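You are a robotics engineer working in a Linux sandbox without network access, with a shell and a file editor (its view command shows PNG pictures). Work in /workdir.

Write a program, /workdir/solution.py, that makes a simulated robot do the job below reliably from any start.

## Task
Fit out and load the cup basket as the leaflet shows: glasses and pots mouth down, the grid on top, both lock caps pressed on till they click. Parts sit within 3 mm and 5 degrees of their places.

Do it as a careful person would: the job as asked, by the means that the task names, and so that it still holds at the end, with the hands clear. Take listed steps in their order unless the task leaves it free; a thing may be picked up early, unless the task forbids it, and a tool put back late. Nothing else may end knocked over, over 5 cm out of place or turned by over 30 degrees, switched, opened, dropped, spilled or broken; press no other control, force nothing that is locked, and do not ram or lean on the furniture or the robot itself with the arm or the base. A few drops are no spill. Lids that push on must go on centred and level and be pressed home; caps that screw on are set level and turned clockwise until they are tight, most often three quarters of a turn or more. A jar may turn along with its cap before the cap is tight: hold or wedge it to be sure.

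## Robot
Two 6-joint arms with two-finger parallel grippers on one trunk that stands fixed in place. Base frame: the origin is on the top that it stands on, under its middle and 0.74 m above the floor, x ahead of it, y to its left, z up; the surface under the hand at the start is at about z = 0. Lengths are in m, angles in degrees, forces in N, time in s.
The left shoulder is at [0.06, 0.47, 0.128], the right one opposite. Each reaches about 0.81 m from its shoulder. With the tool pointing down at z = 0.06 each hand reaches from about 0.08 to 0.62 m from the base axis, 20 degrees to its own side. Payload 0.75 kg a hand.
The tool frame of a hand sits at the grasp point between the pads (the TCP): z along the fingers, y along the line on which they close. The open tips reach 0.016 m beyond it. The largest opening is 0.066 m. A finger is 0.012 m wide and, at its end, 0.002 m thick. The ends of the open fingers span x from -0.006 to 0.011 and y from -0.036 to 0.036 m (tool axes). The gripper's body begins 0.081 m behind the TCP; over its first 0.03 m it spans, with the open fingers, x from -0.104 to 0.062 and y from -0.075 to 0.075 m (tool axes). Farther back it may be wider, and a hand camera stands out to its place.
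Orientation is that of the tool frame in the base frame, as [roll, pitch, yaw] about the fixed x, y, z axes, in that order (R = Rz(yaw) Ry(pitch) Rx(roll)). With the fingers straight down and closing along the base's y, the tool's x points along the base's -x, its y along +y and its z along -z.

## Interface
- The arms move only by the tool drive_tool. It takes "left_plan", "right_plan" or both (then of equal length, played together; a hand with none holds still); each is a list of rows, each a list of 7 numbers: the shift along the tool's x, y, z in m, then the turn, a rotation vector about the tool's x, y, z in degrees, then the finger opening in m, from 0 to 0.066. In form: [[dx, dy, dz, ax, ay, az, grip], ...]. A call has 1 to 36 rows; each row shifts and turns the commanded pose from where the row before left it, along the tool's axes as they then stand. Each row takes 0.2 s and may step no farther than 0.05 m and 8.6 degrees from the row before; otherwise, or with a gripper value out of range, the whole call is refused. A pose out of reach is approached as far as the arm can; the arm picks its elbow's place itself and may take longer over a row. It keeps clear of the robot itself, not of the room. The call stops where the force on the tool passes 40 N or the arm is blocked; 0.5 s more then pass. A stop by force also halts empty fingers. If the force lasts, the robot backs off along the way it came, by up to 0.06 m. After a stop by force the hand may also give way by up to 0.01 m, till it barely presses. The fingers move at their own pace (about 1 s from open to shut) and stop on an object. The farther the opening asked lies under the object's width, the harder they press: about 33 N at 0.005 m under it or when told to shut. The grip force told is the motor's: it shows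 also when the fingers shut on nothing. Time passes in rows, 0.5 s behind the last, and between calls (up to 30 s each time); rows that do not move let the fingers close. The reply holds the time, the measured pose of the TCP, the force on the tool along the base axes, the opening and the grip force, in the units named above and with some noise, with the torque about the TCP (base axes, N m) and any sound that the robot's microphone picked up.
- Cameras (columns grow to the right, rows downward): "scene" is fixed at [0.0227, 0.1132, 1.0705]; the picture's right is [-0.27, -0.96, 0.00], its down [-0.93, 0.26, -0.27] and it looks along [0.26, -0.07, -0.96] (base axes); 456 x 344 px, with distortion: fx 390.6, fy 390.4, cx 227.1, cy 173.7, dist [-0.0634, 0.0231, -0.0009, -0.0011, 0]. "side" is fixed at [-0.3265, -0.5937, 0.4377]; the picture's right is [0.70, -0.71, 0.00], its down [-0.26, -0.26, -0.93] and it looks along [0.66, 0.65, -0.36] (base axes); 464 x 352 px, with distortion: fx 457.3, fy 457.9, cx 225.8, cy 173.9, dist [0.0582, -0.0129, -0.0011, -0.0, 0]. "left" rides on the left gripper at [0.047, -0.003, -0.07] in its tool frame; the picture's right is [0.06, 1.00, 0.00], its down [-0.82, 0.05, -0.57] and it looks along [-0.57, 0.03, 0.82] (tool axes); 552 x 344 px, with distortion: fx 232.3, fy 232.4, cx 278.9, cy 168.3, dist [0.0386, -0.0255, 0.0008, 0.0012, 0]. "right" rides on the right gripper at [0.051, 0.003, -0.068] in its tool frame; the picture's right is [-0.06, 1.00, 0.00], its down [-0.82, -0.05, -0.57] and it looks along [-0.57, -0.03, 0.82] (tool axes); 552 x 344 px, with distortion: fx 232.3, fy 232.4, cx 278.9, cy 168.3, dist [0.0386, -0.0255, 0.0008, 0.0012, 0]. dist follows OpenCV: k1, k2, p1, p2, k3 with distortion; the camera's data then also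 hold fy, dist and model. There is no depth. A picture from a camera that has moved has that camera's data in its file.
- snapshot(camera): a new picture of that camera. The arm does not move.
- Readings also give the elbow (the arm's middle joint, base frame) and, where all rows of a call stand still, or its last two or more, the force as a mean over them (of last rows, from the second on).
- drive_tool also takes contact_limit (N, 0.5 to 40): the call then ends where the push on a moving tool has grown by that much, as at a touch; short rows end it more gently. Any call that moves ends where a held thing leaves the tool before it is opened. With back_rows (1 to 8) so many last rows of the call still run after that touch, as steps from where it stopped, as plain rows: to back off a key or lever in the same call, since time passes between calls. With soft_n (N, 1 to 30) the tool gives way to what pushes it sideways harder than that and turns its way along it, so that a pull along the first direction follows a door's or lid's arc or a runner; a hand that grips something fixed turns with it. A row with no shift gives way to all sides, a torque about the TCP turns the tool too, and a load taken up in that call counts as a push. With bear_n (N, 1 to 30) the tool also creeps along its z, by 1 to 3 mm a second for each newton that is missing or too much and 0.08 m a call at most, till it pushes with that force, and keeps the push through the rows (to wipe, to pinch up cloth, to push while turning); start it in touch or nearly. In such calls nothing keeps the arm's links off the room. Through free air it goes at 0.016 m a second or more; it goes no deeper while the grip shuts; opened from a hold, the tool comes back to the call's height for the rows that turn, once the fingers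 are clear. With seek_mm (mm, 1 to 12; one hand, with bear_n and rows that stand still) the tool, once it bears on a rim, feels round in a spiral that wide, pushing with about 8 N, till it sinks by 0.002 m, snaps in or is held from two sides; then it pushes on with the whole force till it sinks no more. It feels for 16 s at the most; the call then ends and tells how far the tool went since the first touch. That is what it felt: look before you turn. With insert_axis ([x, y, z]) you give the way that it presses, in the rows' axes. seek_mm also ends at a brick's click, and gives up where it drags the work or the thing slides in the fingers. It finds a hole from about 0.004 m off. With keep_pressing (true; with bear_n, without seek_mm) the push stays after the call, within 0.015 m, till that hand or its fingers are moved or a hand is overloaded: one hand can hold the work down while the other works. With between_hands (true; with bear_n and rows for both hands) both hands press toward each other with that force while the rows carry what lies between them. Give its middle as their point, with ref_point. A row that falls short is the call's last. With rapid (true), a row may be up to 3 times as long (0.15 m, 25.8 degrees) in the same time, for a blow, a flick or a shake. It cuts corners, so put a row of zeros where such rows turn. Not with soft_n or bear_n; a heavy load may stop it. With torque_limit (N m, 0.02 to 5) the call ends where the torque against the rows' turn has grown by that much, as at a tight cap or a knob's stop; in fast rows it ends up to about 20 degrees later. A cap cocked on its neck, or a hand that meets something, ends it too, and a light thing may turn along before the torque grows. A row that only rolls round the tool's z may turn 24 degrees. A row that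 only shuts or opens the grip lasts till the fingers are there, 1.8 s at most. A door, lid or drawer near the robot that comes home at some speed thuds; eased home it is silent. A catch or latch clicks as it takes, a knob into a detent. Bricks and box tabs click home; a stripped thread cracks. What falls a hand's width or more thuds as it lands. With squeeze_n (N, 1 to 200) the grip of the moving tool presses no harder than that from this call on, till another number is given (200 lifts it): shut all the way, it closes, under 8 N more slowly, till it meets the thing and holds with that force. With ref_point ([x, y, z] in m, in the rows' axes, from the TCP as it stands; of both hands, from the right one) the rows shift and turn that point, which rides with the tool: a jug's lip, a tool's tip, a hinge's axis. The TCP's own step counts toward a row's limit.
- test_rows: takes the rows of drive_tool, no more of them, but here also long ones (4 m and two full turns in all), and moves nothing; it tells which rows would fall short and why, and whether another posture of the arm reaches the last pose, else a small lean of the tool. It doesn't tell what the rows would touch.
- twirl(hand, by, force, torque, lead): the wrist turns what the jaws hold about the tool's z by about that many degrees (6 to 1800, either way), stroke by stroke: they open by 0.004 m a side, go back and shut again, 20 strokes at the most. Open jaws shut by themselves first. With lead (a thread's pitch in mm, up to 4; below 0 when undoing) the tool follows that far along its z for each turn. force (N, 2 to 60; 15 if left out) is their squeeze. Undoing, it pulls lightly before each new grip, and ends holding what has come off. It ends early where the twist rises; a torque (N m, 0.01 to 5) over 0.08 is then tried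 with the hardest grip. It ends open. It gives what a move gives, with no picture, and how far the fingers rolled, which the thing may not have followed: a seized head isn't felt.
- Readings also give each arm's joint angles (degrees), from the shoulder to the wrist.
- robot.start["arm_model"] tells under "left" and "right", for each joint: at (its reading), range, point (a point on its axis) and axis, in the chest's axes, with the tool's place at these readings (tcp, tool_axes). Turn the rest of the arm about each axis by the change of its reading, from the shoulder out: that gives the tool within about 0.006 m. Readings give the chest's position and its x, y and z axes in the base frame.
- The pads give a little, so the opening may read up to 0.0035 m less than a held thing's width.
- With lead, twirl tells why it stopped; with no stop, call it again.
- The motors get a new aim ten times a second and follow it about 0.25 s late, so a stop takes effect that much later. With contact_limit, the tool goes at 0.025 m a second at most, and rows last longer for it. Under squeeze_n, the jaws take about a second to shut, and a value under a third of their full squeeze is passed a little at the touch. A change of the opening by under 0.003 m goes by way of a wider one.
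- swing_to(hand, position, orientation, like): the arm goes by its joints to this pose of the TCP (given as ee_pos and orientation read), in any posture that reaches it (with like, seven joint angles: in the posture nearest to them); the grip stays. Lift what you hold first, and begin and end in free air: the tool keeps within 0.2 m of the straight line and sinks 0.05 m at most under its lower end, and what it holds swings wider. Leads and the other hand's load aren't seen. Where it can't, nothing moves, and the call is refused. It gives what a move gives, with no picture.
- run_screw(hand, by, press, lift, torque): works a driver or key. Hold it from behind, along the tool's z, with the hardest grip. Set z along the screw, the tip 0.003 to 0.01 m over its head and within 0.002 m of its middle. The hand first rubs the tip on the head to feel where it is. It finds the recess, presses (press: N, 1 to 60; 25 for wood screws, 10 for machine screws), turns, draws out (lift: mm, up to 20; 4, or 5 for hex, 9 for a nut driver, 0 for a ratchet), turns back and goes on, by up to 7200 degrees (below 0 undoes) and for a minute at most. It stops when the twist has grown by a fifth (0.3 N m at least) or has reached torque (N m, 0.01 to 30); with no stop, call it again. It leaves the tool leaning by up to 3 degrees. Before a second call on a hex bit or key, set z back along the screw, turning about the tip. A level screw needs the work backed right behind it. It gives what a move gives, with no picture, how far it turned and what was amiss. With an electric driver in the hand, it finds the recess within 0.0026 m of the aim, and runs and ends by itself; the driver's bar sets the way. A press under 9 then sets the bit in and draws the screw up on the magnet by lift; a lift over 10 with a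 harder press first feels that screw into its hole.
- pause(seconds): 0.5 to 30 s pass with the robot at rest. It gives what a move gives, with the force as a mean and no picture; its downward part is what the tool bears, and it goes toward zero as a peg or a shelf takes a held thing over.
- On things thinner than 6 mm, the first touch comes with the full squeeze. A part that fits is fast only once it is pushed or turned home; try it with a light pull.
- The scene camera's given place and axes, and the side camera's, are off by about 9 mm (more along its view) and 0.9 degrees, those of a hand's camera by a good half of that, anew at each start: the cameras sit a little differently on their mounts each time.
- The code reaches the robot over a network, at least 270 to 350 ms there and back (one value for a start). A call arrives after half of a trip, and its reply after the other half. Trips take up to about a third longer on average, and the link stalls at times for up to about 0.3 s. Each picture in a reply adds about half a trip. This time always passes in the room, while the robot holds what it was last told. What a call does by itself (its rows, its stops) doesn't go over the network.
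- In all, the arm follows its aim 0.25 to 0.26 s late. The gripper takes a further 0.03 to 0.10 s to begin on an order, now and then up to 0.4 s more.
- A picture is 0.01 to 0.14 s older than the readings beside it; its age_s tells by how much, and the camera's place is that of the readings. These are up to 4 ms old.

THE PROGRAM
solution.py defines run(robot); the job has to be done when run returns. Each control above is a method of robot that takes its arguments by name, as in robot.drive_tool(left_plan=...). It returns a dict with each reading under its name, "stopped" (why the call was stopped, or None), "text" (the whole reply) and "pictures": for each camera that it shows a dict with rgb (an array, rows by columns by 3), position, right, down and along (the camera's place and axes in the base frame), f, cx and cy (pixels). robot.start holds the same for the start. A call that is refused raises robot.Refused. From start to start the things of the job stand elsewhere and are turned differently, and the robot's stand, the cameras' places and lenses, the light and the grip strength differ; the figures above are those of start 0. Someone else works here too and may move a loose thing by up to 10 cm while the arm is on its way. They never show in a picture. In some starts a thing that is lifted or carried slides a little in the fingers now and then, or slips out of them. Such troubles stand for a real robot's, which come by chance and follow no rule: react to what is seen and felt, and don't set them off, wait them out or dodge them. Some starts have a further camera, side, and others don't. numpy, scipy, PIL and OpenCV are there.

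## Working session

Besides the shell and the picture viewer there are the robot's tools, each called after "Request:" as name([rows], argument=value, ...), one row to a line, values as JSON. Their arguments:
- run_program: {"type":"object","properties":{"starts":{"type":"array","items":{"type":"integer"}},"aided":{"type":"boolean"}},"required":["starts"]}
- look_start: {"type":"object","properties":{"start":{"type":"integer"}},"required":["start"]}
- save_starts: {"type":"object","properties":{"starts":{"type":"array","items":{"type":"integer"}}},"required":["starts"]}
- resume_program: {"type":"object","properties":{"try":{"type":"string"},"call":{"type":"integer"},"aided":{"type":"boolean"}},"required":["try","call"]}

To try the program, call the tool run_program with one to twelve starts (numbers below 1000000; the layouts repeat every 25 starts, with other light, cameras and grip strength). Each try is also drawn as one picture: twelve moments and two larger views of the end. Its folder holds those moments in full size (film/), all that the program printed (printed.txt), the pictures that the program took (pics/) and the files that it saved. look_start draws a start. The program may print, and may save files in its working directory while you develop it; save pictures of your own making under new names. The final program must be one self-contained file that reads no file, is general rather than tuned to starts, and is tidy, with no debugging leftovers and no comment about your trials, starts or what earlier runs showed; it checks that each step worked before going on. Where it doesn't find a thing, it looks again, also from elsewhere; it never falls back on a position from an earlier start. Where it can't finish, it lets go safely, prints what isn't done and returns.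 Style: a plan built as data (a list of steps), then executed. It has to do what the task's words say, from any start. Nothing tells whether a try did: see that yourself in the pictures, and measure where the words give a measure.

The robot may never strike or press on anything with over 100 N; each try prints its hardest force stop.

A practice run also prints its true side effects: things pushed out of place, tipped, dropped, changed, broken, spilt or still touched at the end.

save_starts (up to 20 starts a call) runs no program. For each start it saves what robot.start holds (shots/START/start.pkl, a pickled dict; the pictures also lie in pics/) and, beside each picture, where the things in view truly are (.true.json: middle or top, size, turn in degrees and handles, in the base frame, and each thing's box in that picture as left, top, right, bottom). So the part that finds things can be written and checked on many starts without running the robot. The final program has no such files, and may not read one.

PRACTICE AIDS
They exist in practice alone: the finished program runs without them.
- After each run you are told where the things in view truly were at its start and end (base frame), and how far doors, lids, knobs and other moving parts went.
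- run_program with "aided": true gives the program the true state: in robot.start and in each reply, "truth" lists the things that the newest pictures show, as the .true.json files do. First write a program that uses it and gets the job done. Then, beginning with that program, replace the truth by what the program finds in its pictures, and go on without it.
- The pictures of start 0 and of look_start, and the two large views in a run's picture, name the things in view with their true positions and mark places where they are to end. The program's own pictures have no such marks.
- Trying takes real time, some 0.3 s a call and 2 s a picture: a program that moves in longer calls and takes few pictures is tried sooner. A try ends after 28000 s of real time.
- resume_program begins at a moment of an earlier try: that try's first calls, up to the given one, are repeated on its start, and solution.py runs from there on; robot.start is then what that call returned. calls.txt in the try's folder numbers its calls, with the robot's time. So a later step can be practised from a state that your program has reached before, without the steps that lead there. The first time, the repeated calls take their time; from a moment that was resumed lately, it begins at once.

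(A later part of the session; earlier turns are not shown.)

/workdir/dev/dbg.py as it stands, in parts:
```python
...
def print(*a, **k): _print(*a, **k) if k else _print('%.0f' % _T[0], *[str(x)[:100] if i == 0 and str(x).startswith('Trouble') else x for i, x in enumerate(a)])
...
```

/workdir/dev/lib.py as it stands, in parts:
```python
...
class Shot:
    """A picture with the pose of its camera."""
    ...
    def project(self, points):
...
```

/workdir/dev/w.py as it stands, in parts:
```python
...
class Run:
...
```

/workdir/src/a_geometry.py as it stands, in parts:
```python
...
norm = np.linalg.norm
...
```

```bash
cd /workdir && cat src/g_job.py
```

```text
# ---------------------------------------------------------------- the job

# A part and its place in the basket, whose x runs from post to post and whose y points to the back row.
Step = namedtuple('Step', 'shape x y z turn')

PLAN = (
    [Step(LONG_DIVIDER, 0, y, FLOOR, 0) for y in (32, -32)]
    + [Step(CROSS_DIVIDER, x, 0, FLOOR, 90) for x in (34, -34)]
    + [Step(CREAM_POT, x, 64, FLOOR, 0) for x in (-68, 0, 68)]
    + [Step(SAUCE_POT, x, 0, FLOOR, 0) for x in (-68, 0, 68)]
    + [Step(GLASS, x, -64, FLOOR, 0) for x in (-68, 0, 68)]
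    + [Step(GRID, 0, 0, POST_TOP, 0)]
    + [Step(CAP, x, 0, POST_TOP + GRID_PLATE, 0) for x in (-PIN_X, PIN_X)])

ATTEMPTS = 12
# A divider goes in one end first: its slide along, its height over the rim and its tilt in degrees.
DIVIDER_WAY_IN = ((-2, 4, 0), (-2, 4, 3), (-2, 0, 3), (2, 0, 3), (2, -6, 0), (0, -9, 0))
PRESS_FORCE = 34.0
SLIDE_LIMIT = 42.0

Move = namedtuple('Move', 'cost arm thing take leave')


def place_of(step):
    return shift(step.x, step.y, step.z) @ turn(Z, step.turn)


def sits_right(step, frame):
    """Whether a pose in the basket is the step's place, with room left for the error of measuring."""
    error = inv(place_of(step)) @ frame
    swivel = 0 if isinstance(step.shape, Round) else wrapped(bearing(error[:, 0]), 180)
    return norm(error[:2, 3]) < (2.1 if step.shape in CUPS else 2.9) and abs(error[2, 3]) < 2.6 and tilt(error) < 4 and abs(swivel) < 2


class Job(Bench):
    """Takes the parts to their places."""

    def __init__(self, robot):
        super().__init__(robot)
        self.home = None
        self.doubted = None

    # ------------------------------------------------------------ choosing moves

    def best_move(self, things, goal):
        """The easiest way for one arm to take one of the things to the goal; None if there is none."""
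        shape, moves = things[0].shape, []
        for thing in things:
            cloud = cloud_of([other for other in self.standing() if other is not thing])
            for arm, (cost, grip) in itertools.product([arm for arm in self.arms if not arm.load], grips_of(shape)):
                take = best_hold(arm, shape, thing.frame, grip, cloud, taking=True)
                leave = take and best_hold(arm, shape, goal, grip, cloud, taking=False)
                if leave:
                    moves.append(Move(cost + take.cost + leave.cost, arm, thing, take, leave))
        return min(moves, key=lambda move: move.cost, default=None)

    def relay_spots(self, shape):
        """Free spots of the table, those between the arms first."""
        cloud = cloud_of(self.standing())
        spots = [Thing(shape, shift(x, y, TABLE)) for x, y in lattice(range(110, 480, 30), range(-210, 211, 30))]
        spots.sort(key=lambda spot: norm(spot.frame[:2, 3] - (200, 0)))
        return (spot for spot in spots if clearance([spot], cloud) > 30)

    def relay_move(self, things, goal):
        """A move to a free spot of the table from which the goal can be reached; None if there is none."""
        moves = (self.best_move([spot], goal) and self.best_move(things, spot.frame)
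                 for spot in self.relay_spots(things[0].shape))
        return next(filter(None, moves), None)

    def leave_hold(self, arm, goal):
        """How the arm can leave its load at the goal as it holds it now; None if it can't."""
        return best_hold(arm, arm.load.shape, goal, inv(arm.load.frame), cloud_of(self.standing()), taking=False)

    def slide_to(self, offset):
        """A way to slide the basket to so many mm from where it first stood; None if there is none."""
        slide = shift(*self.home + offset - self.basket.frame[:2, 3])
        others = cloud_of(self.fixed + self.rack + self.loose + [self.leaflet])
        path = [Thing(BASKET, shift(*share * slide[:2, 3]) @ self.basket.frame) for share in (0.25, 0.5, 0.75, 1)]
        if clearance(path, others) < min(clearance([self.basket], others) - 1, 12):
            return None
        cloud, moves = cloud_of([thing for thing in self.standing() if thing is not self.basket]), []
        for arm, (cost, grip) in itertools.product([arm for arm in self.arms if not arm.load], grips_of(BASKET)):
            take = best_hold(arm, BASKET, self.basket.frame, grip, cloud, taking=True)
            if take and arm.reaches(slide @ take.frame @ grip):
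                moves.append(Move(cost + take.cost, arm, self.basket, take, take._replace(frame=slide @ take.frame)))
        return min(moves, key=lambda move: move.cost, default=None)

    def slide_move(self, step, holders):
        """The slide that brings the step's place within reach of an (arm, grip) pair; None if there is none."""
        others = cloud_of(self.fixed + self.rack + self.loose + [self.leaflet])
        carried = cloud_of([self.basket] + self.contents())
        offsets = lattice(range(-150, 151, 10), range(-150, 151, 10))
        for offset in sorted(offsets[norm(offsets, axis=1) < (SLIDE_LIMIT if step.shape in CUPS else 150)], key=norm):
            slide = shift(*self.home + offset - self.basket.frame[:2, 3])
            goal, cloud = slide @ self.basket.frame @ place_of(step), np.vstack([others, carry(slide, carried)])
            if any(best_hold(arm, step.shape, goal, grip, cloud, taking=False, spare=15) for arm, grip in holders):
                move = self.slide_to(offset)
                if move:
                    return move
        return None

    # ------------------------------------------------------------ handling

    def watch(self, arm, shape, holds):
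        """Set the other hand where it sees the basket and is out of the way of these holds."""
        hand, leave = hand_shape(round(WIDE)), holds[-1]
        reserved = [Thing(hand, tool) for hold in holds for tool in
                    (hold.frame @ hold.tool, shift(z=60) @ hold.frame @ hold.tool, shift(z=120) @ hold.frame @ hold.tool)]
        reserved += [Thing(hand, hold.frame @ hold.tool @ LOOK_BACK) for hold in holds[:-1]]
        reserved.append(Thing(shape, shift(z=SAFE_HEIGHT - leave.frame[2, 3]) @ leave.frame))
        heading = bearing(leave.frame[:, 1]) if shape in DIVIDERS else None
        watcher = self.other(arm)
        target = carry(self.basket.frame, (75 if shape is CAP else 45) * Z)
        tool = viewpoint(watcher, target, 290, 36 if shape is GRID else 46, self.standing() + reserved, heading)
        if norm(to_twist(inv(watcher.tool) @ tool) / (1, 1, 1, 5, 5, 5)) > 25:
            if apart(arm.tool, self.basket.frame) < 300:
                self.rest(arm)
            self.go(watcher, tool)

    def grasp(self, move):
        """Close the fingers on a thing, looking at it on the way down; returns it as the hand holds it."""
        arm, shape, hold, looks = move.arm, move.thing.shape, move.take, []
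        covers = [thing for thing in self.standing() if thing is not move.thing and thing.shape is not RACK]
        if shape in DIVIDERS:
            self.aim_camera(arm, carry(hold.frame, 25 * Z), 230, 62, bearing(hold.frame[:, 1]))
            looks.append(arm.snap())
        self.go(arm, hold.frame @ hold.tool @ LOOK_BACK)
        looks.append(arm.snap())
        self.loose = [thing for thing in self.loose if thing is not move.thing]
        if isinstance(shape, Perforated):
            thing = track_mesh(looks[0], shape, hold.frame, covers)
        else:
            guesses = nudged(hold.frame, 24 if shape in DIVIDERS else 12, 12, 1.2)
            thing = fit(looks, shape, best_of(looks, shape, guesses, covers), STANDING, covers)
        if presence(looks, thing, covers) < 0.25:
            raise Trouble(f'the {shape.name} is not where it was')
        above = shift(z=shape.height - carry(hold.tool, PAD)[2] + 14)
        arm.opening = shape.grip.opening
        arm.settle(above @ thing.frame @ hold.tool, 3, pace=14)
        looks.append(arm.snap())
        frame = best_of(looks, shape, nudged(thing.frame, 4, 4, 1), covers)
        frame = fit(looks, shape, frame, STANDING, covers, spans=(8 if shape in DIVIDERS else 5, 4, 3, 2)).frame
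        thing = fit(looks[-1:], shape, frame, np.divide(STANDING, 10), covers, spans=(3, 2))
        if presence(looks[-1:], thing, covers) < 0.25:
            raise Trouble(f'the {shape.name} is not where it was')
        arm.settle(above @ thing.frame @ hold.tool, 1.5)
        arm.settle(thing.frame @ hold.tool, 1.0)
        arm.grip(0)
        if not arm.holds(shape):
            raise Trouble(f'the fingers missed the {shape.name}')
        off_centre = carry(inv(arm.tool) @ thing.frame @ hold.tool, PAD) - PAD
        return Thing(shape, shift(*off_centre * (1, 0, 1)) @ inv(hold.tool))

    def pick(self, move):
        self.doubted = move.thing.frame
        move.arm.load = self.grasp(move)
        move.arm.creep(shift(z=move.thing.shape.grip.entry + 4) @ move.arm.tool, pace=6)
        self.doubted = None

    def slide_basket(self, move):
        arm, slide = move.arm, move.leave.frame @ inv(move.take.frame)
        self.rest(self.other(arm))
        self.grasp(move)
        arm.creep(slide @ arm.tool, pace=3)
        self.basket.frame = slide @ self.basket.frame
        self.let_go(arm)
        self.find_basket()

    def measure_load(self, arm, at_basket=True):
        """Find anew how the part sits in the fingers."""
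        shape = arm.load.shape
        if not arm.holds(shape):
            raise Trouble(f'the {shape.name} has slipped')
        shots = self.look(arm, arm.bulk(arm.tool)[1:]) if at_basket else [arm.snap()]
        pivot, swing = carry(inv(arm.load.frame), PAD), 0 if shape is CAP else 180
        along = 7.5 if isinstance(shape, Round) else 15
        slides = lattice(around_zero(-along, along, 1.5), (0,), around_zero(-12, 6, 1.5))
        frames = np.concatenate([slid(twisted(arm.tool @ arm.load.frame, np.r_[0, 0, 0, angle * Y], pivot), slides)
                                 for angle in around_zero(-swing, swing, 20)])
        slack = (2, 0.3, 2, 8, 5 + swing / 5, 0.01 if isinstance(shape, Round) else 8)
        if at_basket:
            found = self.measure(shots, shape, frames, slack, pivot)
        else:
            found = max((fit(shots, shape, frame, slack, spans=(4, 3, 2), pivot=pivot)
                         for frame in (frames[0], best_of(shots, shape, frames))), key=lambda thing: thing.quality)
        if found.quality < 0.35:
            raise Trouble(f'the {shape.name} is not made out in the fingers')
        arm.load.frame = inv(arm.tool) @ found.frame

    def miss(self, arm, place):
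        """Measure how far the load lies from a pose in the basket, as a twist."""
        self.measure_load(arm)
        return to_twist(inv(self.basket.frame @ place) @ arm.tool @ arm.load.frame)

    def put(self, arm, place):
        """Lower the load into its place in the basket."""
        shape, grip = arm.load.shape, arm.load.shape.grip

        def tool_at(height, along=0, degrees=0):
            return self.basket.frame @ place @ shift(along, 0, height) @ turn(Y, degrees) @ inv(arm.load.frame)

        def line_up(height):
            for _ in range(4):
                arm.settle(tool_at(height), 0.6, arm.load.frame[:3, 3])
                miss = self.miss(arm, place)
                if np.all(abs(miss[:2]) + (0, abs(miss[5]) * shape.radius / 1000) < grip.play) and abs(miss[4]) < 30:
                    return

        def goes_in():
            line_up(grip.entry + 4)
            way = DIVIDER_WAY_IN if shape in DIVIDERS else ((0, -8, 0),)
            arm.creep(*[tool_at(grip.entry + height, along, degrees) for along, height, degrees in way], pace=2)
            miss = self.miss(arm, place)
            return miss[2] + abs(miss[4]) * shape.radius / 1000 < grip.entry - 3

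        def lands():
            line_up(4.5)
            arm.creep(tool_at(-1), pace=3)
            return apart(arm.tool @ arm.load.frame, self.basket.frame @ place) < 1.2

        self.go(arm, tool_at(grip.entry + 24))
        self.measure_load(arm)
        if shape in CUPS:
            arm.settle(tool_at(grip.entry + 4), 1.2, arm.load.frame[:3, 3])
            self.measure_load(arm)
            any(lands() for _ in range(4))
        elif not any(goes_in() for _ in range(3)):
            raise Trouble(f'the {shape.name} does not go in')
        elif shape is CAP:
            self.press(arm, tool_at(2))
        else:
            arm.creep(tool_at(-1.5), pace=3)

    def press(self, arm, tool):
        """Push down from the pose, a little harder each time, till the cap has clicked; then ease off."""
        heard = ''
        for depth in range(0, 40, 2):
            clicked = 'snap' in heard or 'click' in heard
            heard += arm.follow([shift(z=-depth) @ tool])
            if clicked or arm.force[2] > PRESS_FORCE:
                break
        arm.creep(arm.tool)

    def set_down(self, arm, frame):
        """Stand the load on the table."""
        shape = arm.load.shape
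        self.rest(self.other(arm))
        self.go(arm, shift(z=40) @ frame @ inv(arm.load.frame))
        self.measure_load(arm, at_basket=False)
        arm.settle(shift(z=20) @ frame @ inv(arm.load.frame), 1)
        arm.creep(shift(z=-4) @ frame @ inv(arm.load.frame), pace=2)
        self.let_go(arm)
        self.loose.append(Thing(shape, frame))

    def let_go(self, arm):
        arm.load = None
        arm.grip(min(arm.width + RELEASE + 1, WIDE))
        arm.creep(shift(z=45) @ arm.tool, pace=7)
        arm.grip(WIDE)

    def check(self, arm, steps):
        """Measure parts in their places. One that does not sit right counts as loose, one that is not there as lost."""
        shots = self.look(arm, [Thing(step.shape, self.basket.frame @ place_of(step)) for step in steps])
        faults = []
        for step in steps:
            self.fitted.pop(step, None)
            guesses = nudged(self.basket.frame @ place_of(step), 7.5, 7.5, 1.5)
            part = self.measure(shots, step.shape, guesses, (2, 2, 2, 20, 20, 20))
            if presence(shots, part, [self.basket] + self.contents()) < 0.5:
                faults.append(f'a {step.shape.name} is not made out in its place')
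            elif not sits_right(step, inv(self.basket.frame) @ part.frame):
                self.loose.append(part)
                faults.append(f'a {step.shape.name} does not sit right')
            else:
                self.fitted[step] = Thing(step.shape, inv(self.basket.frame) @ part.frame)
                if step.shape is GRID:
                    self.basket = Thing(COVERED_BASKET, part.frame @ inv(place_of(step)))
        if faults:
            raise Trouble(', '.join(faults))

    def audit(self, steps):
        """Look into the basket from both sides and check these steps."""
        for arm in sorted(self.arms, key=lambda arm: apart(arm.tool, self.basket.frame)):
            self.aim_camera(arm, carry(self.basket.frame, 45 * Z), 270, 54)
        self.check(self.arms[0], steps)

    # ------------------------------------------------------------ steps

    def fetch(self, step):
        """Pick up a part for the step, or bring it or the basket within reach first."""
        if not any(thing.shape is step.shape for thing in self.loose):
            self.survey()
        things = [thing for thing in self.loose if thing.shape is step.shape]
        things = [thing for thing in things if apart(thing.frame, self.basket.frame) < 120] or things
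        if not things:
            raise Trouble(f'no {step.shape.name} is found')
        goal = self.basket.frame @ place_of(step)
        move = self.best_move(things, goal)
        if move:
            self.watch(move.arm, step.shape, [move.take, move.leave])
            self.pick(move)
            self.deliver(move.arm, step, move.leave)
            return
        clouds = [cloud_of([other for other in self.standing() if other is not thing]) for thing in things]
        holders = [(arm, grip) for arm in self.arms for _, grip in grips_of(step.shape) if any(
            best_hold(arm, step.shape, thing.frame, grip, cloud, taking=True) for thing, cloud in zip(things, clouds))]
        move = step.shape is not CAP and self.slide_move(step, holders)
        if move:
            self.slide_basket(move)
            return
        move = isinstance(step.shape, Round) and self.relay_move(things, goal)
        if not move:
            raise Trouble(f'the {step.shape.name} or its place is out of reach')
        self.rest(self.other(move.arm))
        self.pick(move)
        self.set_down(move.arm, move.leave.frame)

    def deliver(self, arm, step, hold):
        self.put(arm, inv(self.basket.frame) @ hold.frame)
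        self.let_go(arm)
        self.check(arm, [step])

    def advance(self, step):
        """Do what comes next for the step, from the state that things are in."""
        self.basket.frame = levelled(self.basket.frame, TABLE)
        arm = next((arm for arm in self.arms if arm.load), None)
        if arm is None:
            strayed = step.shape in CUPS and norm(self.basket.frame[:2, 3] - self.home) > SLIDE_LIMIT + 4
            move = strayed and self.slide_to(np.zeros(2))
            if move:
                self.slide_basket(move)
            if step.shape is GRID:
                self.audit([done for done in self.fitted if done.shape in CUPS])
            self.fetch(step)
            return
        hold = self.leave_hold(arm, self.basket.frame @ place_of(step))
        if hold:
            self.watch(arm, step.shape, [hold])
            self.deliver(arm, step, hold)
            return
        move = step.shape is not CAP and self.slide_move(step, [(arm, inv(arm.load.frame))])
        if move:
            self.slide_basket(move)
        else:
            self.put_aside(arm)

    def put_aside(self, arm):
        holds = (self.leave_hold(arm, spot.frame) for spot in self.relay_spots(arm.load.shape))
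        hold = next(filter(None, holds), None)
        if hold is None:
            raise Trouble(f'there is no room for the {arm.load.shape.name}')
        self.set_down(arm, hold.frame)

    def back_off(self, arm):
        """Let go of what is not held properly, and rise into free air."""
        if arm.load and not arm.holds(arm.load.shape):
            arm.load, self.doubted = None, arm.tool
        if arm.load is None and arm.opening == 0:
            arm.grip(min(arm.width + RELEASE + 1, WIDE))
        rise = SAFE_HEIGHT - lowest(arm.bulk(arm.tool))
        if rise > 10:
            arm.creep(shift(z=rise) @ arm.tool, pace=6)
        if arm.load is None and arm.opening < WIDE:
            arm.grip(WIDE)

    def recover(self, step):
        """Get clear after trouble and see where things stand now."""
        for arm in self.arms:
            self.back_off(arm)
        self.find_basket()
        if self.doubted is not None:
            self.loose = [thing for thing in self.loose if apart(thing.frame, self.doubted) > 130]
            self.inspect(self.doubted[:2, 3], self.missing())
            self.doubted = None
        if step.shape in self.missing() and not any(arm.load for arm in self.arms):
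            with contextlib.suppress(Trouble):
                self.audit([step])
        if self.missing():
            self.survey()

    def execute(self, plan):
        """Always work on the first step that is not done, till all are done or one has used up its attempts."""
        attempts, troubled = dict.fromkeys(plan, ATTEMPTS), False
        while True:
            step = next((step for step in plan if step not in self.fitted), None)
            if step is None or not attempts[step]:
                return
            attempts[step] -= 1
            try:
                if self.home is None:
                    self.calibrate()
                    self.home = self.basket.frame[:2, 3]
                elif troubled:
                    self.recover(step)
                else:
                    self.advance(step)
                troubled = False
            except Trouble as trouble:
                print(f'Trouble: {trouble}.')
                troubled = True

    def withdraw(self):
        """Set down what is still held, and take the hands clear."""
        for arm in self.arms * 3:
            try:
                self.back_off(arm)
                if arm.load:
                    self.put_aside(arm)
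                self.rest(arm)
            except Trouble as trouble:
                print(f'Trouble: {trouble}.')


def run(robot):
    job = Job(robot)
    try:
        job.execute(PLAN)
    finally:
        job.withdraw()
    for step in PLAN:
        if step not in job.fitted:
            print(f'Not done: the {step.shape.name} at x = {step.x:.0f}, y = {step.y:.0f} mm in the basket.')
```

```bash
cd /workdir && cat dev/dbg.py dev/w.py dev/show.py dev/crop.py dev/ed.py dev/build.py lg tl py; ls dev runs | head -150
```

```text
import os, pickle, time, traceback
np.set_printoptions(precision=1, suppress=True, linewidth=200)
_L = open('log.txt', 'w'); _T = [0]; _SH = []; _FITS = []
def log(*a): print('%4.0f' % _T[0], *a, file=_L, flush=True)
def _xy(T): return np.r_[T[:3, 3], bearing(T[:, 0]), tilt(T)]
def wrap(cls, name, before=None, after=None):
    f = cls[name] if isinstance(cls, dict) else getattr(cls, name, None)
    if f is None: return
    def g(*a, **k):
        if before: before(*a, **k)
        r = f(*a, **k)
        if after: after(r, *a, **k)
        return r
    if isinstance(cls, dict): cls[name] = g
    else: setattr(cls, name, g)
def _note(r, s, reply):
    _T[0] = reply.get('time', _T[0]); s.force = np.array(reply[s.name + '_force'])
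    for l in reply.get('text', '').split('\n'):
        if s.name == 'left' and any(w in l for w in ('sound', 'click', 'thud', 'heard')): log('HEARD', l[:200])
    if reply.get('stopped'): log('STOP', s.name, reply['stopped'], _xy(s.tool), s.force, s.width)
wrap(Arm, 'note', after=_note)
def _shot(r, s, picture, frame=None):
    s.n = len(_SH); _SH.append({k: v for k, v in picture.items() if k != 'rgb'}); os.makedirs('sh', exist_ok=True)
    cv2.imwrite(f'sh/{s.n}.jpg', picture['rgb'][:, :, ::-1], [cv2.IMWRITE_JPEG_QUALITY, 97, cv2.IMWRITE_JPEG_SAMPLING_FACTOR, cv2.IMWRITE_JPEG_SAMPLING_FACTOR_444])
    _SH[-1]['frame'] = s.frame
wrap(Shot, '__init__', after=_shot)
wrap(Arm, 'snap', after=lambda r, s: _SH[r.n].update(arm=s.name, mount=s.mount, width=s.width, joints=s.joints))
def _ser(ts): return [(t.shape.name, t.frame.copy(), t.shape.boxes if t.shape.name == 'hand' else None) for t in ts]
def _fit(r, sightings, slack, spans):
    who = [f.name for f in traceback.extract_stack()[:-1] if f.name not in ('g', '<listcomp>', '<genexpr>', '<lambda>', 'fit', 'measure', 'refined')][-1]
    nm = lambda s: s.name + '.rim' * (isinstance(s, Perforated) and not s.holes)
    _FITS.append(dict(who=who, t=_T[0], slack=slack, S=[(s.n, s.frame.copy(), _ser(list(s.covers) + list(c)), nm(shape), at(r[0] * 0), at(r[0]), a, b) for (s, shape, at, c), a, b in zip(sightings, r[1], r[2])]))
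    if who not in ('basket_guesses',) and not (who == 'track_mesh' and len(spans) == 2):
        log('    fit#%d' % (len(_FITS) - 1), who, ' '.join('%s[%d] %d/%d' % (x[3], x[0], x[6], x[7]) for x in _FITS[-1]['S']), r[0] if slack[0] > .01 else '')
wrap(globals(), 'adjust', after=_fit)
wrap(Trouble, '__init__', before=lambda s, m: log('TROUBLE', m))
wrap(Arm, 'settle', after=lambda r, s, tool, *a, **k: log('   settle', s.name, to_twist(inv(tool) @ s.tool), 'F', s.force))
wrap(Arm, 'grip', after=lambda r, s, o: log('   grip', s.name, o, '%.1f' % s.width, 'F', s.force))
wrap(Bench, 'go', before=lambda s, a, t: log('   go', a.name, t[:3, 3], np.degrees(a.inverse(t)).round()))
wrap(Bench, 'calibrate', after=lambda r, s: log('CAL', [(1000 * a.offsets).round() for a in s.arms], _xy(s.basket.frame), 'leaflet', _xy(s.leaflet.frame), s.scene_error[:2, 3]))
wrap(Bench, 'survey', after=lambda r, s, *a: log('MAP', '; '.join('%s %s %.2f' % (t.shape.name, _xy(t.frame)[:4].round(), t.quality) for t in s.loose), 'missing', [m.name for m in s.missing()]))
wrap(Job, 'advance', before=lambda s, st: log('STEP', st.shape.name, st[1:], 'cpu %.0f' % time.process_time()))
wrap(Job, 'grasp', before=lambda s, m: log('  pick', m.arm.name, m.thing.shape.name, _xy(m.take.frame), 'lean %.0f' % (180 - tilt(m.take.tool)), 'at', carry(m.take.tool, PAD), 'cost %.1f' % m.cost))
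wrap(Arm, 'creep', after=lambda r, s, *t, **k: log('     creep', s.name, to_twist(inv(t[-1] @ s.load.frame) @ s.tool @ s.load.frame) if s.load else to_twist(inv(t[-1]) @ s.tool), 'F', s.force, 'trim', 1000 * s.trim))
wrap(Job, 'slide_basket', before=lambda s, m: (log('SLIDE', (m.leave.frame - m.take.frame)[:2, 3]), print('slide', (m.leave.frame - m.take.frame)[:2, 3].round())))
wrap(Job, 'set_down', before=lambda s, a, f: log('RELAY', a.name, f[:3, 3]))
wrap(Arm, 'follow', after=lambda r, s, tools: len(tools) == 1 and traceback.extract_stack()[-3].name == 'press' and log('   press', to_twist(inv(tools[0]) @ s.tool), 'z %.1f' % s.tool[2, 3], 'F', s.force, 'w %.1f' % s.width))
wrap(Job, 'miss', after=lambda r, s, a, p: log('  miss', r, 'F', a.force, 'pad', carry(inv(a.load.frame), PAD), 'w %.1f' % a.width))
wrap(globals(), 'sits_right', after=lambda r, st, f: log('  CHECK', st.shape.name, to_twist(inv(place_of(st)) @ f), r))
wrap(globals(), 'presence', after=lambda r, s, t, *c: log('    presence', t.shape.name, '%.2f' % r))
_print = print
def print(*a, **k): _print(*a, **k) if k else _print('%.0f' % _T[0], *[str(x)[:100] if i == 0 and str(x).startswith('Trouble') else x for i, x in enumerate(a)])
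_run = run
def run(robot):
    try: _run(robot)
    except Exception: log(traceback.format_exc()); print('' if 'Trouble' in traceback.format_exc()[-200:] else traceback.format_exc()[-350:])
    finally:
        pickle.dump((_SH, _FITS), open('fits.pkl', 'wb')); print('end t=%.0f cpu=%.0f shots=%d' % (_T[0], time.process_time(), len(_SH)))
import sys,time;sys.path.insert(0,'/workdir/dev')
import os;os.environ['OPENBLAS_NUM_THREADS']='1'
from u import pickle,json,glob,mont,snaps,zoom,plot
from lib import *
np.set_printoptions(precision=2,suppress=True,linewidth=170)
def over(shot,things,k=1.5,flip=True,covers=(),text=True,im=None):
    im=im if im is not None else cv2.resize(shot.picture['rgb'],None,fx=k,fy=k,interpolation=cv2.INTER_CUBIC);L=[]
    for t in things:
        P,u,n=shot.trace(t.shape,t.frame,covers)
        if not len(P): continue
        o=shot.edge_offsets(t.shape.colour,u,n,1.5)
        for (x,y),e in zip(u,o): cv2.circle(im,(int((x+.5)*k*16-8),int((y+.5)*k*16-8)),10,(0,255,0) if abs(e)<.8 else (255,0,255),-1,cv2.LINE_AA,4)
        L.append((u.mean(0)*k,'%s %.2f'%(t.shape.name[:5],t.quality)))
    if flip: im=im[::-1,::-1].copy()
    for c,s in L if text else (): cv2.putText(im,s,tuple(int(v) for v in (np.array(im.shape[1::-1])-c if flip else c)),0,.45,(255,255,0),1)
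    return im
def xyy(T): return np.r_[T[:3,3],bearing(T[:,0]),tilt(T)]
def shots006(s,idx):
    st=pickle.load(open(f'shots/{s}/start.pkl','rb'));C=pickle.load(open('dev/cal.pkl','rb'))
    class R: start=st
    S=snaps(f'006_start{s}');out=[]
    for i in idx:
        A=Arm(R,S[i]['cam']);A.mount,A.offsets,b=C[s,A.name];A.note(S[i]['read']);sh=A.shot_of(S[i]);sh.basket=Thing(BASKET,b);sh.arm=A;out.append(sh)
    return out
import lib as _lib
SHAPES={v.name:v for k,v in vars(_lib).items() if isinstance(v,Shape)};SHAPES.update({k+'.rim':v.rim for k,v in list(SHAPES.items()) if hasattr(v,'rim')});SHAPES['rim']=BASKET.rim
def _things(L): return [Thing(Shape('hand',b) if b is not None else SHAPES[n],f) for n,f,b in L]
class Run:
    def __init__(s,name):
        s.d=glob.glob(f'runs/{name}')[-1] if '_' in name else name;s.SH,s.F=pickle.load(open(s.d+'/fits.pkl','rb'))
    def shot(s,n,frame=None,covers=()):
        m=s.SH[n];p=dict(m,rgb=cv2.imread(f'{s.d}/sh/{n}.jpg')[:,:,::-1].copy());sh=Shot(p,m['frame'] if frame is None else frame);sh.n=n
        if 'mount' in m: sh.tool=sh.frame@inv(m['mount']);sh.block_fingers(sh.tool,m['width'])
        sh.covers=_things(covers);return sh
    def fit(s,i):
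        "list of (shot with covers, shape, guess, frame)"
        return [(s.shot(*x[:3]),SHAPES[x[3]],x[4],x[5]) for x in s.F[i]['S']]
    def ims(s,i,k=1.4,guess=False):
        D={}
        for sh,shape,g,f in s.fit(i): D[sh.n]=over(sh,[Thing(shape,g if guess else f)],k,text=False,flip=False,im=D.get(sh.n))
        for n in D:
            D[n]=D[n][::-1,::-1].copy();cv2.putText(D[n],'%s #%d sh%d'%(s.d[5:],i,n),(4,16),0,.5,(255,255,0),1)
        return list(D.values())
# show.py [k=1.4] [c=2] run fit fit sN ... run2 ...
from w import *
ims=[];k=1.4;c=2
for a in sys.argv[1:]:
    if a[:2]=='k=': k=float(a[2:])
    elif a[:2]=='c=': c=int(a[2:])
    elif '_' in a: R=Run(a)
    elif a[0]=='s':
        im=cv2.resize(R.shot(int(a[1:])).picture['rgb'][::-1,::-1],None,fx=k,fy=k,interpolation=cv2.INTER_CUBIC);cv2.putText(im,R.d[5:]+' '+a,(4,16),0,.5,(255,255,0),1);ims.append(im)
    else: ims+=R.ims(int(a),k)
mont(ims,'v/a.png',c)
# crop.py [c=5] [s=300] run fit fit ... : crops round the part of each fit
from w import *
ims=[];cols=5;S=300
for a in sys.argv[1:]:
    if a[:2]=='c=': cols=int(a[2:])
    elif a[:2]=='s=': S=int(a[2:])
    elif '_' in a: R=Run(a)
    else:
        for sh,shape,g,f in R.fit(int(a)):
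            if 'basket' in shape.name: continue
            u=sh.project(carry(f,shape.cloud));c=(u.min(0)+u.max(0))/2;k=min(S/(np.ptp(u,axis=0).max()*1.45),8)
            im=over(sh,[Thing(shape,f)],k,flip=False,text=False)
            im=cv2.getRectSubPix(im,(S,S),tuple(map(float,c*k)))[::-1,::-1].copy()
            cv2.putText(im,'%s #%s s%d'%(R.d[14:],a,sh.n),(4,14),0,.45,(255,255,0),1);ims.append(im)
mont(ims,'v/a.png',cols)
def sub(f,*pairs):
    import glob
    p=glob.glob(f'/workdir/src/{f}_*.py')[0] if len(f)==1 else f;s=open(p).read()
    for a,b in zip(pairs[::2],pairs[1::2]):
        if isinstance(a,tuple):
            assert s.count(a[0])==1,(s.count(a[0]),a[0]);i=s.index(a[0]);j=s.index(a[1],i+1);s=s[:i]+b+s[j:]
        else:
            assert s.count(a)==1,(s.count(a),a);s=s.replace(a,b)
    open(p,'w').write(s)
import glob,sys
s=''.join(open(f).read() for f in sorted(glob.glob('/workdir/src/*.py'))).rstrip()+'\n'
open('/workdir/dev/lib.py','w').write(s)
for f in sys.argv[1:]: s+='\n\n'+open(f'/workdir/dev/{f}.py').read()
open('/workdir/solution.py','w').write(s)
#!/bin/bash
# lg run t0 t1 [width] : condensed log between two times
awk -v a=$2 -v b=$3 '$1+0>=a && $1+0<=b' /workdir/runs/$1/log.txt | grep -v "track_mesh\|sight_basket\|detect\|creep" | cut -c1-${4:-175}
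#!/bin/bash
# tl run n : last n log lines before the end
sed '/Traceback/,$d' /workdir/runs/$1/log.txt | tail -${2:-10} | cut -c1-${3:-170}
#!/bin/bash
cd /workdir; PYTHONPATH=$PYTHONPATH:/workdir/dev OPENBLAS_NUM_THREADS=1 exec python3 "$@"
dev:
an_servo.py
bask.pkl
bask.py
build.py
cal.pkl
cal10.py
capcal.py
crop.py
cupcal.py
cupset.py
dbg.py
ed.py
ex_head.py
fing.py
fit0.py
geo0.py
grid.py
kid.py
kid2.pkl
kid2.py
kid3.py
kin0.py
lib.py
mounts.pkl
pots.pkl
pots.py
s10.pkl
show.py
src_v1
src_v2
st.py
t.py
t1.py
t2.py
t_cal.py
t_det.py
t_mount.py
t_servo.py
t_v.py
u.py
w.py

runs:
001_start0
003_start0
004_start10
005_start10
005_start35
005_start60
006_start0
006_start1
006_start12
006_start13
006_start14
006_start16
006_start2
006_start3
006_start4
006_start5
006_start7
006_start9
007_start13
007_start7
008_start7
009_start3
010_start11
010_start16
010_start3
010_start7
011_start11
011_start3
011_start7
012_start11
012_start3
012_start7
013_start7
014_start0
014_start1
014_start11
014_start2
014_start3
014_start7
015_start7
016_start0
016_start3
016_start7
017_start0
017_start3
017_start4
017_start5
018_start0
018_start14
018_start3
018_start4
018_start5
018_start9
019_start0
019_start14
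019_start3
019_start4
019_start5
019_start9
020_start0
020_start10
020_start11
020_start2
021_start0
021_start11
021_start2
021_start7
022_start2
023_start0
023_start1
023_start11
023_start13
023_start2
023_start7
024_start10
024_start12
024_start14
024_start15
024_start16
024_start17
024_start3
024_start4
024_start5
024_start6
024_start8
024_start9
025_start41
025_start6
```

View /workdir/start0/pics/000_scene.png

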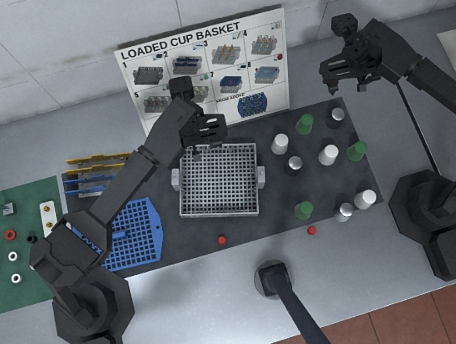

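```bash
cd /workdir && ./lg 025_start41 300 380 | head -70; cat runs/025_start41/printed.txt | head -30; ls runs/025_start41; cat dev/t.py dev/pots.py
```

```text
 303    grip left 11.2 11.2 F [ 1.  -0.9  0.3]
 307    grip left 66.0 65.8 F [ 1.4 -1.8 -1.9]
 307     fit#208 check basket[85] 539/586 cross divider[85] 78/78 cross divider[86] 102/113 [  0.1   0.1   0.2   0.8   0.9  -1.3  -0.8  -0.6   0.4 -16.    1.4  -3.1]
 307     fit#209 check basket[85] 539/586 cross divider[85] 78/78 cross divider[86] 102/113 [  0.1   0.1   0.2   0.8   0.9  -1.3  -0.8  -0.6   0.4 -16.    1.4  -3.1]
 307     presence cross divider 0.87
 307   CHECK cross divider [ -0.9  -0.5   0.2 -17.    2.1  -1.7] True
 307 STEP cream pot (-68, 64, 5.0, 0) cpu 15
 307    go right [ 280.  -431.7  228.1] [ 10. 104. 104.   0.  91.  10.]
 314    go left [318.  259.4 188.9] [-19.  98. 116. -45.  56.  81.]
 316   pick right cream pot [ 215.1 -289.    -0.7   45.     0.3] lean 20 at [ 0.  0. 43.] cost 15.5
 316    go right [ 167.5 -300.1  165.4] [ 65. 122. 128.  -8.  65.  22.]
 319     fit#210 grasp cream pot[87] 95/98 [-1.4  0.7  2.6  5.7 -2.7 -0. ]
 319     presence cream pot 0.78
 322    settle right [-0.6 -0.6 -0.9  2.6 -1.7 -2.8] F [ 0.3 -0.3  2.5]
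 322     fit#211 grasp cream pot[87] 93/98 cream pot[88] 82/86 [-0.3  0.2  0.4  1.3 -0.6 -0.2]
 322     fit#212 grasp cream pot[88] 82/86 [-0.   0.  -0.  -0.   0.1 -0. ]
 322     presence cream pot 0.81
 324    settle right [ 0.5 -0.1 -0.3 -0.4  0.4 -0.2] F [1.8 3.  0.9]
 326    settle right [-0.6 -0.4 -1.5  3.5  0.6  2.1] F [-0.2 -1.3  2.7]
 328    grip right 0 39.4 F [0.3 0.  5.9]
 331 STOP left stopped in row 9 (right hand): the held thing left the tool; the commanded pose is now the measured one [316.5 258.4 185.4 101.6 137.5] [0.8 0.2 1. ] 65.8
 331 STOP right stopped in row 9 (right hand): the held thing left the tool; the commanded pose is now the measured one [ 213.3 -288.7  107.2 -135.1  159.5] [ 1.1 -1.3 -0.7] 0
 331 TROUBLE the right arm stopped: stopped in row 9 (right hand): the held thing left the tool; the commanded pose is now the measured one
 333    grip right 8.0 8.0 F [-0.5  1.1 -1.2]
 337    grip right 66.0 65.6 F [ 0.   0.8 -2.3]
 337    go right [ 280.  -431.7  228.1] [ 10. 104. 104.   0.  91.  10.]
 340    go left [301.9 137.1 269.4] [-54.  75.  67.  -0.  87.   0.]
 343    go right [ 191.4 -305.8  281.4] [ 51. 102.  92.   0. 105.   1.]
 346    go left [305.  133.7 209.8] [-54.  80.  86.  -0.  65.   0.]
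 348    go right [342.3 -57.6 202.7] [ 50.  66.  71.  17.  63. -39.]
 351     fit#223 check basket[91] 730/792 cream pot[91] 19/37 cream pot[92] 24/72 [  0.7  -0.6   0.1   1.2  -0.6  -1.3   2.7  -2.2  -1.4   3.6 -38.4   0.2]
 351     fit#224 check basket[91] 725/788 cream pot[91] 13/40 cream pot[92] 39/68 [ 0.7 -0.6  0.   1.5 -1.7 -0.7 -0.1 -1.  -4.5 -4.   4.1 -0. ]
 351     presence cream pot 0.21
 351 TROUBLE a cream pot is not made out in its place
 351    go left [280.  431.7 228.1] [-10. 104. 104.   0.  91. -10.]
 356    go right [ 280.  -431.7  228.1] [ 10. 104. 104.   0.  91.  10.]
 360    go right [ 402.4 -343.6  281.4] [ 20.  73.  62.   0. 106.   1.]
 362    go right [ 379.4 -186.2  275.2] [ 42.  66.  53.  -0. 100.   1.]
 365    go right [ 280.  -431.7  228.1] [ 10. 104. 104.   0.  91.  10.]
 368    go left [369.8  79.1 257.4] [-52.  56.  42.  -0.  93.   0.]
 372    go left [406.1 172.6 276. ] [-41.  50.  28.   0. 117.   0.]
 374    go left [399.5 352.4 276. ] [-19.  74.  64.   0. 105.   0.]
 377    go right [ 273.3 -348.   281.4] [ 30.  96.  87.   0. 104.   1.]
 379    go right [ 279.  -168.3  281.4] [ 54.  71.  59.   0. 107.   1.]
331 Trouble: the right arm stopped: stopped in row 9 (right hand): the held thing left the tool; the com
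666 Trouble: no cream pot is found.
872 Trouble: no cream pot is found.
1143 slide [-29. -18.]
1340 Trouble: no sauce pot is found.
1562 Trouble: no sauce pot is found.
1786 Trouble: no sauce pot is found.
2009 Trouble: no sauce pot is found.
2231 Trouble: no sauce pot is found.
2453 Trouble: no sauce pot is found.
2576 Not done: the sauce pot at x = 68, y = 0 mm in the basket.
2576 Not done: the shot glass at x = -68, y = -64 mm in the basket.
2576 Not done: the shot glass at x = 0, y = -64 mm in the basket.
2576 Not done: the shot glass at x = 68, y = -64 mm in the basket.
2576 Not done: the grid at x = 0, y = 0 mm in the basket.
2576 Not done: the lock cap at x = -113, y = 0 mm in the basket.
2576 Not done: the lock cap at x = 113, y = 0 mm in the basket.
2576 end t=2576 cpu=64 shots=635
calls.txt
film
film.png
fits.pkl
log.txt
pics
printed.txt
sh
solution.py
from w import *
import warnings;warnings.simplefilter('ignore')
from scipy.optimize import minimize
D=pickle.load(open('dev/pots.pkl','rb'))
def feats(d):
    t=d['top'].mean(2);s=d['side'].mean(2);o=d['out'].mean(1)
    T=np.nanmedian(d['top'].reshape(-1,3),0);O=np.nanmedian(d['out'],0)
    p=np.nanpercentile(t,(10,25,50,75,90))
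    vis=np.clip((norm(d['eye'][:2])+.09*d['eye'][2]-24)/norm(d['eye'])/.4,0,1)
    return [np.log(p[4]/p[0]),np.log(p[3]/p[1]),np.log(np.nanmedian(s)/np.nanmedian(o)),np.log(np.nanmedian(s)/p[2]),(T[0]-T[2])/T.mean(),np.log(p[1]/d['pct'][1]),np.log(p[1]/d['pct'][3]),vis]
F=np.array([feats(d) for d in D]);y=np.array([d['n']=='cream pot' for d in D]);W=np.array([d['w'] for d in D])
N='patch90 patch75 side/out side/top tint top/med top/99 vis'.split()
for w in('detect','grasp1','grasp2','check'):
    print(w)
    for k in range(7): print('  %-9s'%N[k],np.nanpercentile(F[(W==w)&y,k],(0,5,50,95,100)),np.nanpercentile(F[(W==w)&~y,k],(0,5,50,95,100)))
ok=~np.isnan(F).any(1)&(W!='check')
G=F.copy();G[:,:2]=np.log(G[:,:2]+.02)
for ks in([0,2],[1,2],[0,2,4],[1,2,4],[1,2,3,4],[0,3,4],[1,2,3],[1,2,4,6]):
    X=np.c_[G[ok][:,ks],np.ones(ok.sum())];sg=2*y[ok]-1;sd=np.r_[X[:,:-1].std(0),0]
    r=minimize(lambda b:np.logaddexp(0,-sg*(X@b)).sum()+.3*((b*sd)**2).sum(),np.zeros(len(ks)+1));m=sg*(X@r.x)
    o=np.argsort(m)[:6];print([N[k] for k in ks],r.x,m[o],W[ok][o])
from w import *
D=[]
for s in (17,5,8,9,10,12,14,15,4,3,6):
    R=Run('024_start%d'%s);picks=[]
    for i,f in enumerate(R.F):
        n=f['S'][-1][3]
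        if 'pot' in n and f['who']=='grasp' and f['S'][-1][6]>20 and R.F[i-1]['who']!='grasp': picks.append((n,f['S'][0][5],f['t']))
    for i,f in enumerate(R.F):
        n=f['S'][-1][3];w=f['who']
        if 'pot' not in n: continue
        if w=='detect' and f['S'][0][6]>.5*f['S'][0][7]:
            m=[p for p in picks if apart(p[1],f['S'][0][5])<10 and p[2]>f['t']]
            if not m: continue
            L=R.fit(i);n=m[0][0]
        elif w=='grasp' and (R.F[i-1]['who']!='grasp' or f['slack'][0]<1) and f['S'][-1][6]>20: L=R.fit(i);w+='2' if f['slack'][0]<1 else '1'
        elif w=='check' and R.F[i-1]['who']==w: L=R.fit(i)[1:]
        else: continue
        for sh,_,g,fr in L:
            top=np.array([ring(r,SHAPES[n].height-.5,24)[:,:3] for r in (3,6,9,12,14.5)])
            az=np.radians(bearing(carry(inv(fr),sh.eye))+np.arange(-60,61,15))
            side=np.array([[((23.5-z*.09)*np.cos(a),(23.5-z*.09)*np.sin(a),z) for a in az] for z in (10,20,30,40,48)])
            out=ring(36,0,24)[:,:3]
            g=lambda P:np.where(sh.shows(sh.project(carry(fr,P)))[...,None],sample(sh.rgb,sh.project(carry(fr,P))),np.nan)
            u=sh.project(carry(fr,SHAPES[n].cloud));c=(u.min(0)+u.max(0))/2;S=int(np.ptp(u,axis=0).max()*1.2)
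            crop=cv2.resize(cv2.getRectSubPix(sh.picture['rgb'],(S,S),tuple(map(float,c))),(80,80))[::-1,::-1]
            grey=sh.rgb.mean(2)[sh.blocked==0]
            D.append(dict(s=s,i=i,w=w,n=n,top=g(top),side=g(side),out=g(out),crop=crop,pct=np.percentile(grey,(10,50,90,99)),eye=carry(inv(fr),sh.eye)))
pickle.dump(D,open('dev/pots.pkl','wb'));print(len(D))
rng=np.random.default_rng(0);ims=[]
for w in('detect','grasp1','grasp2'):
    for n in('cream pot','sauce pot'):
        X=[d for d in D if d['w']==w and d['n']==n];print(w,n,len(X));ims+=[X[k]['crop'] for k in rng.choice(len(X),36 if w=='detect' else 18,replace=False)]
mont(ims,'v/a.png',18)
```

```bash
cd /workdir && grep -l "left the tool" runs/*/log.txt; grep -h "STOP right\|STOP left" runs/*/log.txt | cut -c1-200 | sort | uniq | head -20; cat > dev/t.py <<'E'
from w import *
for name,p,n0 in(('025_start41',(213,-289),88),):
    R=Run(name);L=[]
    for n in range(n0,n0+140):
        m=R.SH[n];sh=Shot(dict(m,rgb=np.zeros((344,552 if 'mount' in m else 456,3),np.uint8)+100),m['frame']);u=sh.project(np.array([[*p,20.]]))
        if 60<u[0,0]<490 and 40<u[0,1]<250: L.append((n,int(norm(sh.eye-[*p,20])),m.get('arm')))
    print(L)
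E
./py dev/t.py; ./lg 024_start8 835 870
```

```text
runs/024_start8/log.txt
runs/025_start41/log.txt
 331 STOP left stopped in row 9 (right hand): the held thing left the tool; the commanded pose is now the measured one [316.5 258.4 185.4 101.6 137.5] [0.8 0.2 1. ] 65.8
 331 STOP right stopped in row 9 (right hand): the held thing left the tool; the commanded pose is now the measured one [ 213.3 -288.7  107.2 -135.1  159.5] [ 1.1 -1.3 -0.7] 0.0
 851 STOP left stopped in row 8 (right hand): the held thing left the tool; the commanded pose is now the measured one [249.9 203.8 196.  125.3 137.1] [ 2.  -0.5  0.5] 65.8
 851 STOP right stopped in row 8 (right hand): the held thing left the tool; the commanded pose is now the measured one [ 371.8 -259.8  180.8 -145.4  160.7] [4.2 3.2 2.5] 0.0
[(88, 130, 'right'), (89, 563, 'left'), (90, 340, 'right'), (91, 533, 'left'), (93, 1129, None), (99, 343, 'right'), (101, 501, 'left'), (102, 590, 'left'), (104, 359, 'right'), (106, 487, 'left'), (114, 385, 'right'), (116, 543, 'left'), (122, 658, 'left'), (124, 658, 'left'), (126, 658, 'left'), (128, 658, 'left'), (132, 601, 'left'), (134, 601, 'left'), (136, 602, 'left'), (138, 602, 'left'), (140, 602, 'left'), (142, 602, 'left'), (143, 1129, None), (149, 344, 'right'), (151, 500, 'left'), (152, 592, 'left'), (154, 359, 'right'), (156, 484, 'left'), (164, 385, 'right'), (166, 543, 'left'), (169, 564, 'left'), (170, 532, 'left'), (172, 1129, None), (178, 344, 'right'), (180, 499, 'left'), (181, 592, 'left'), (183, 357, 'right'), (185, 484, 'left'), (193, 385, 'right'), (195, 543, 'left'), (198, 1129, None), (204, 344, 'right'), (206, 500, 'left'), (207, 591, 'left'), (209, 358, 'right'), (211, 484, 'left'), (219, 384, 'right'), (221, 543, 'left'), (224, 561, 'left'), (225, 532, 'left'),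 (227, 1129, None)]
 835     fit#679 grasp shot glass[170] 64/78 [-0.6 -0.1  0.1  0.3  0.2 -0. ]
 838    settle right [-1.3  0.3 -1.5 -1.4 -1.4 -1.1] F [0.8 1.3 2. ]
 838     fit#680 grasp shot glass[170] 63/78 shot glass[171] 47/64 [-0.5  0.1  1.  -0.6 -1.4 -0.5]
 838     fit#681 grasp shot glass[171] 47/64 [-0.1 -0.   0.1  0.  -0.  -0. ]
 839    settle right [-1.2 -0.7  0.5  1.9  0.1  0.2] F [ 3.5  1.5 -1.5]
 844    settle right [-0.1 -0.   0.1 -1.5 -1.7 -3.4] F [2.3 0.6 1.1]
 846    grip right 0 36.1 F [1.8 1.  3. ]
 848    go right [289.4  79.9 132.2] [68. 42. 44. -3. 68.  9.]
 851 STOP left stopped in row 8 (right hand): the held thing left the tool; the commanded pose is now the measured one [249.9 203.8 196.  125.3 137.1] [ 2.  -0.5  0.5] 65.8
 851 STOP right stopped in row 8 (right hand): the held thing left the tool; the commanded pose is now the measured one [ 371.8 -259.8  180.8 -145.4  160.7] [4.2 3.2 2.5] 0.0
 851 TROUBLE the right arm stopped: stopped in row 8 (right hand): the held thing left the tool; the commanded pose is now the measured one
 852    grip right 8.0 8.0 F [ 1.6  2.1 -0.6]
 854    grip right 66.0 66.0 F [2.3 1.  0.3]
 854    go right [ 279.9 -430.   228. ] [ 10. 104. 104.   0.  91.  10.]
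 858    go left [315.2 110.  276.2] [-55.  69.  58.  -0.  90.   0.]
 860    go left [279.9 430.  228. ] [-10. 104. 104.   0.  91. -10.]
 864    go right [ 288.6 -275.   274.6] [ 40.  86.  78.  -0. 103.  -0.]
 867    go right [ 268.2 -252.1  274.6] [ 46.  86.  78.  -0. 103.  -0.]
 868    go right [ 431.6 -201.   274.6] [ 36.  50.  28.  -0. 117.  -0.]
```

```bash
cd /workdir && ./py dev/show.py k=1.4 c=2 025_start41 s87 s90 s99 s93 024_start8 s174 s175
```

```text
(no output)
```

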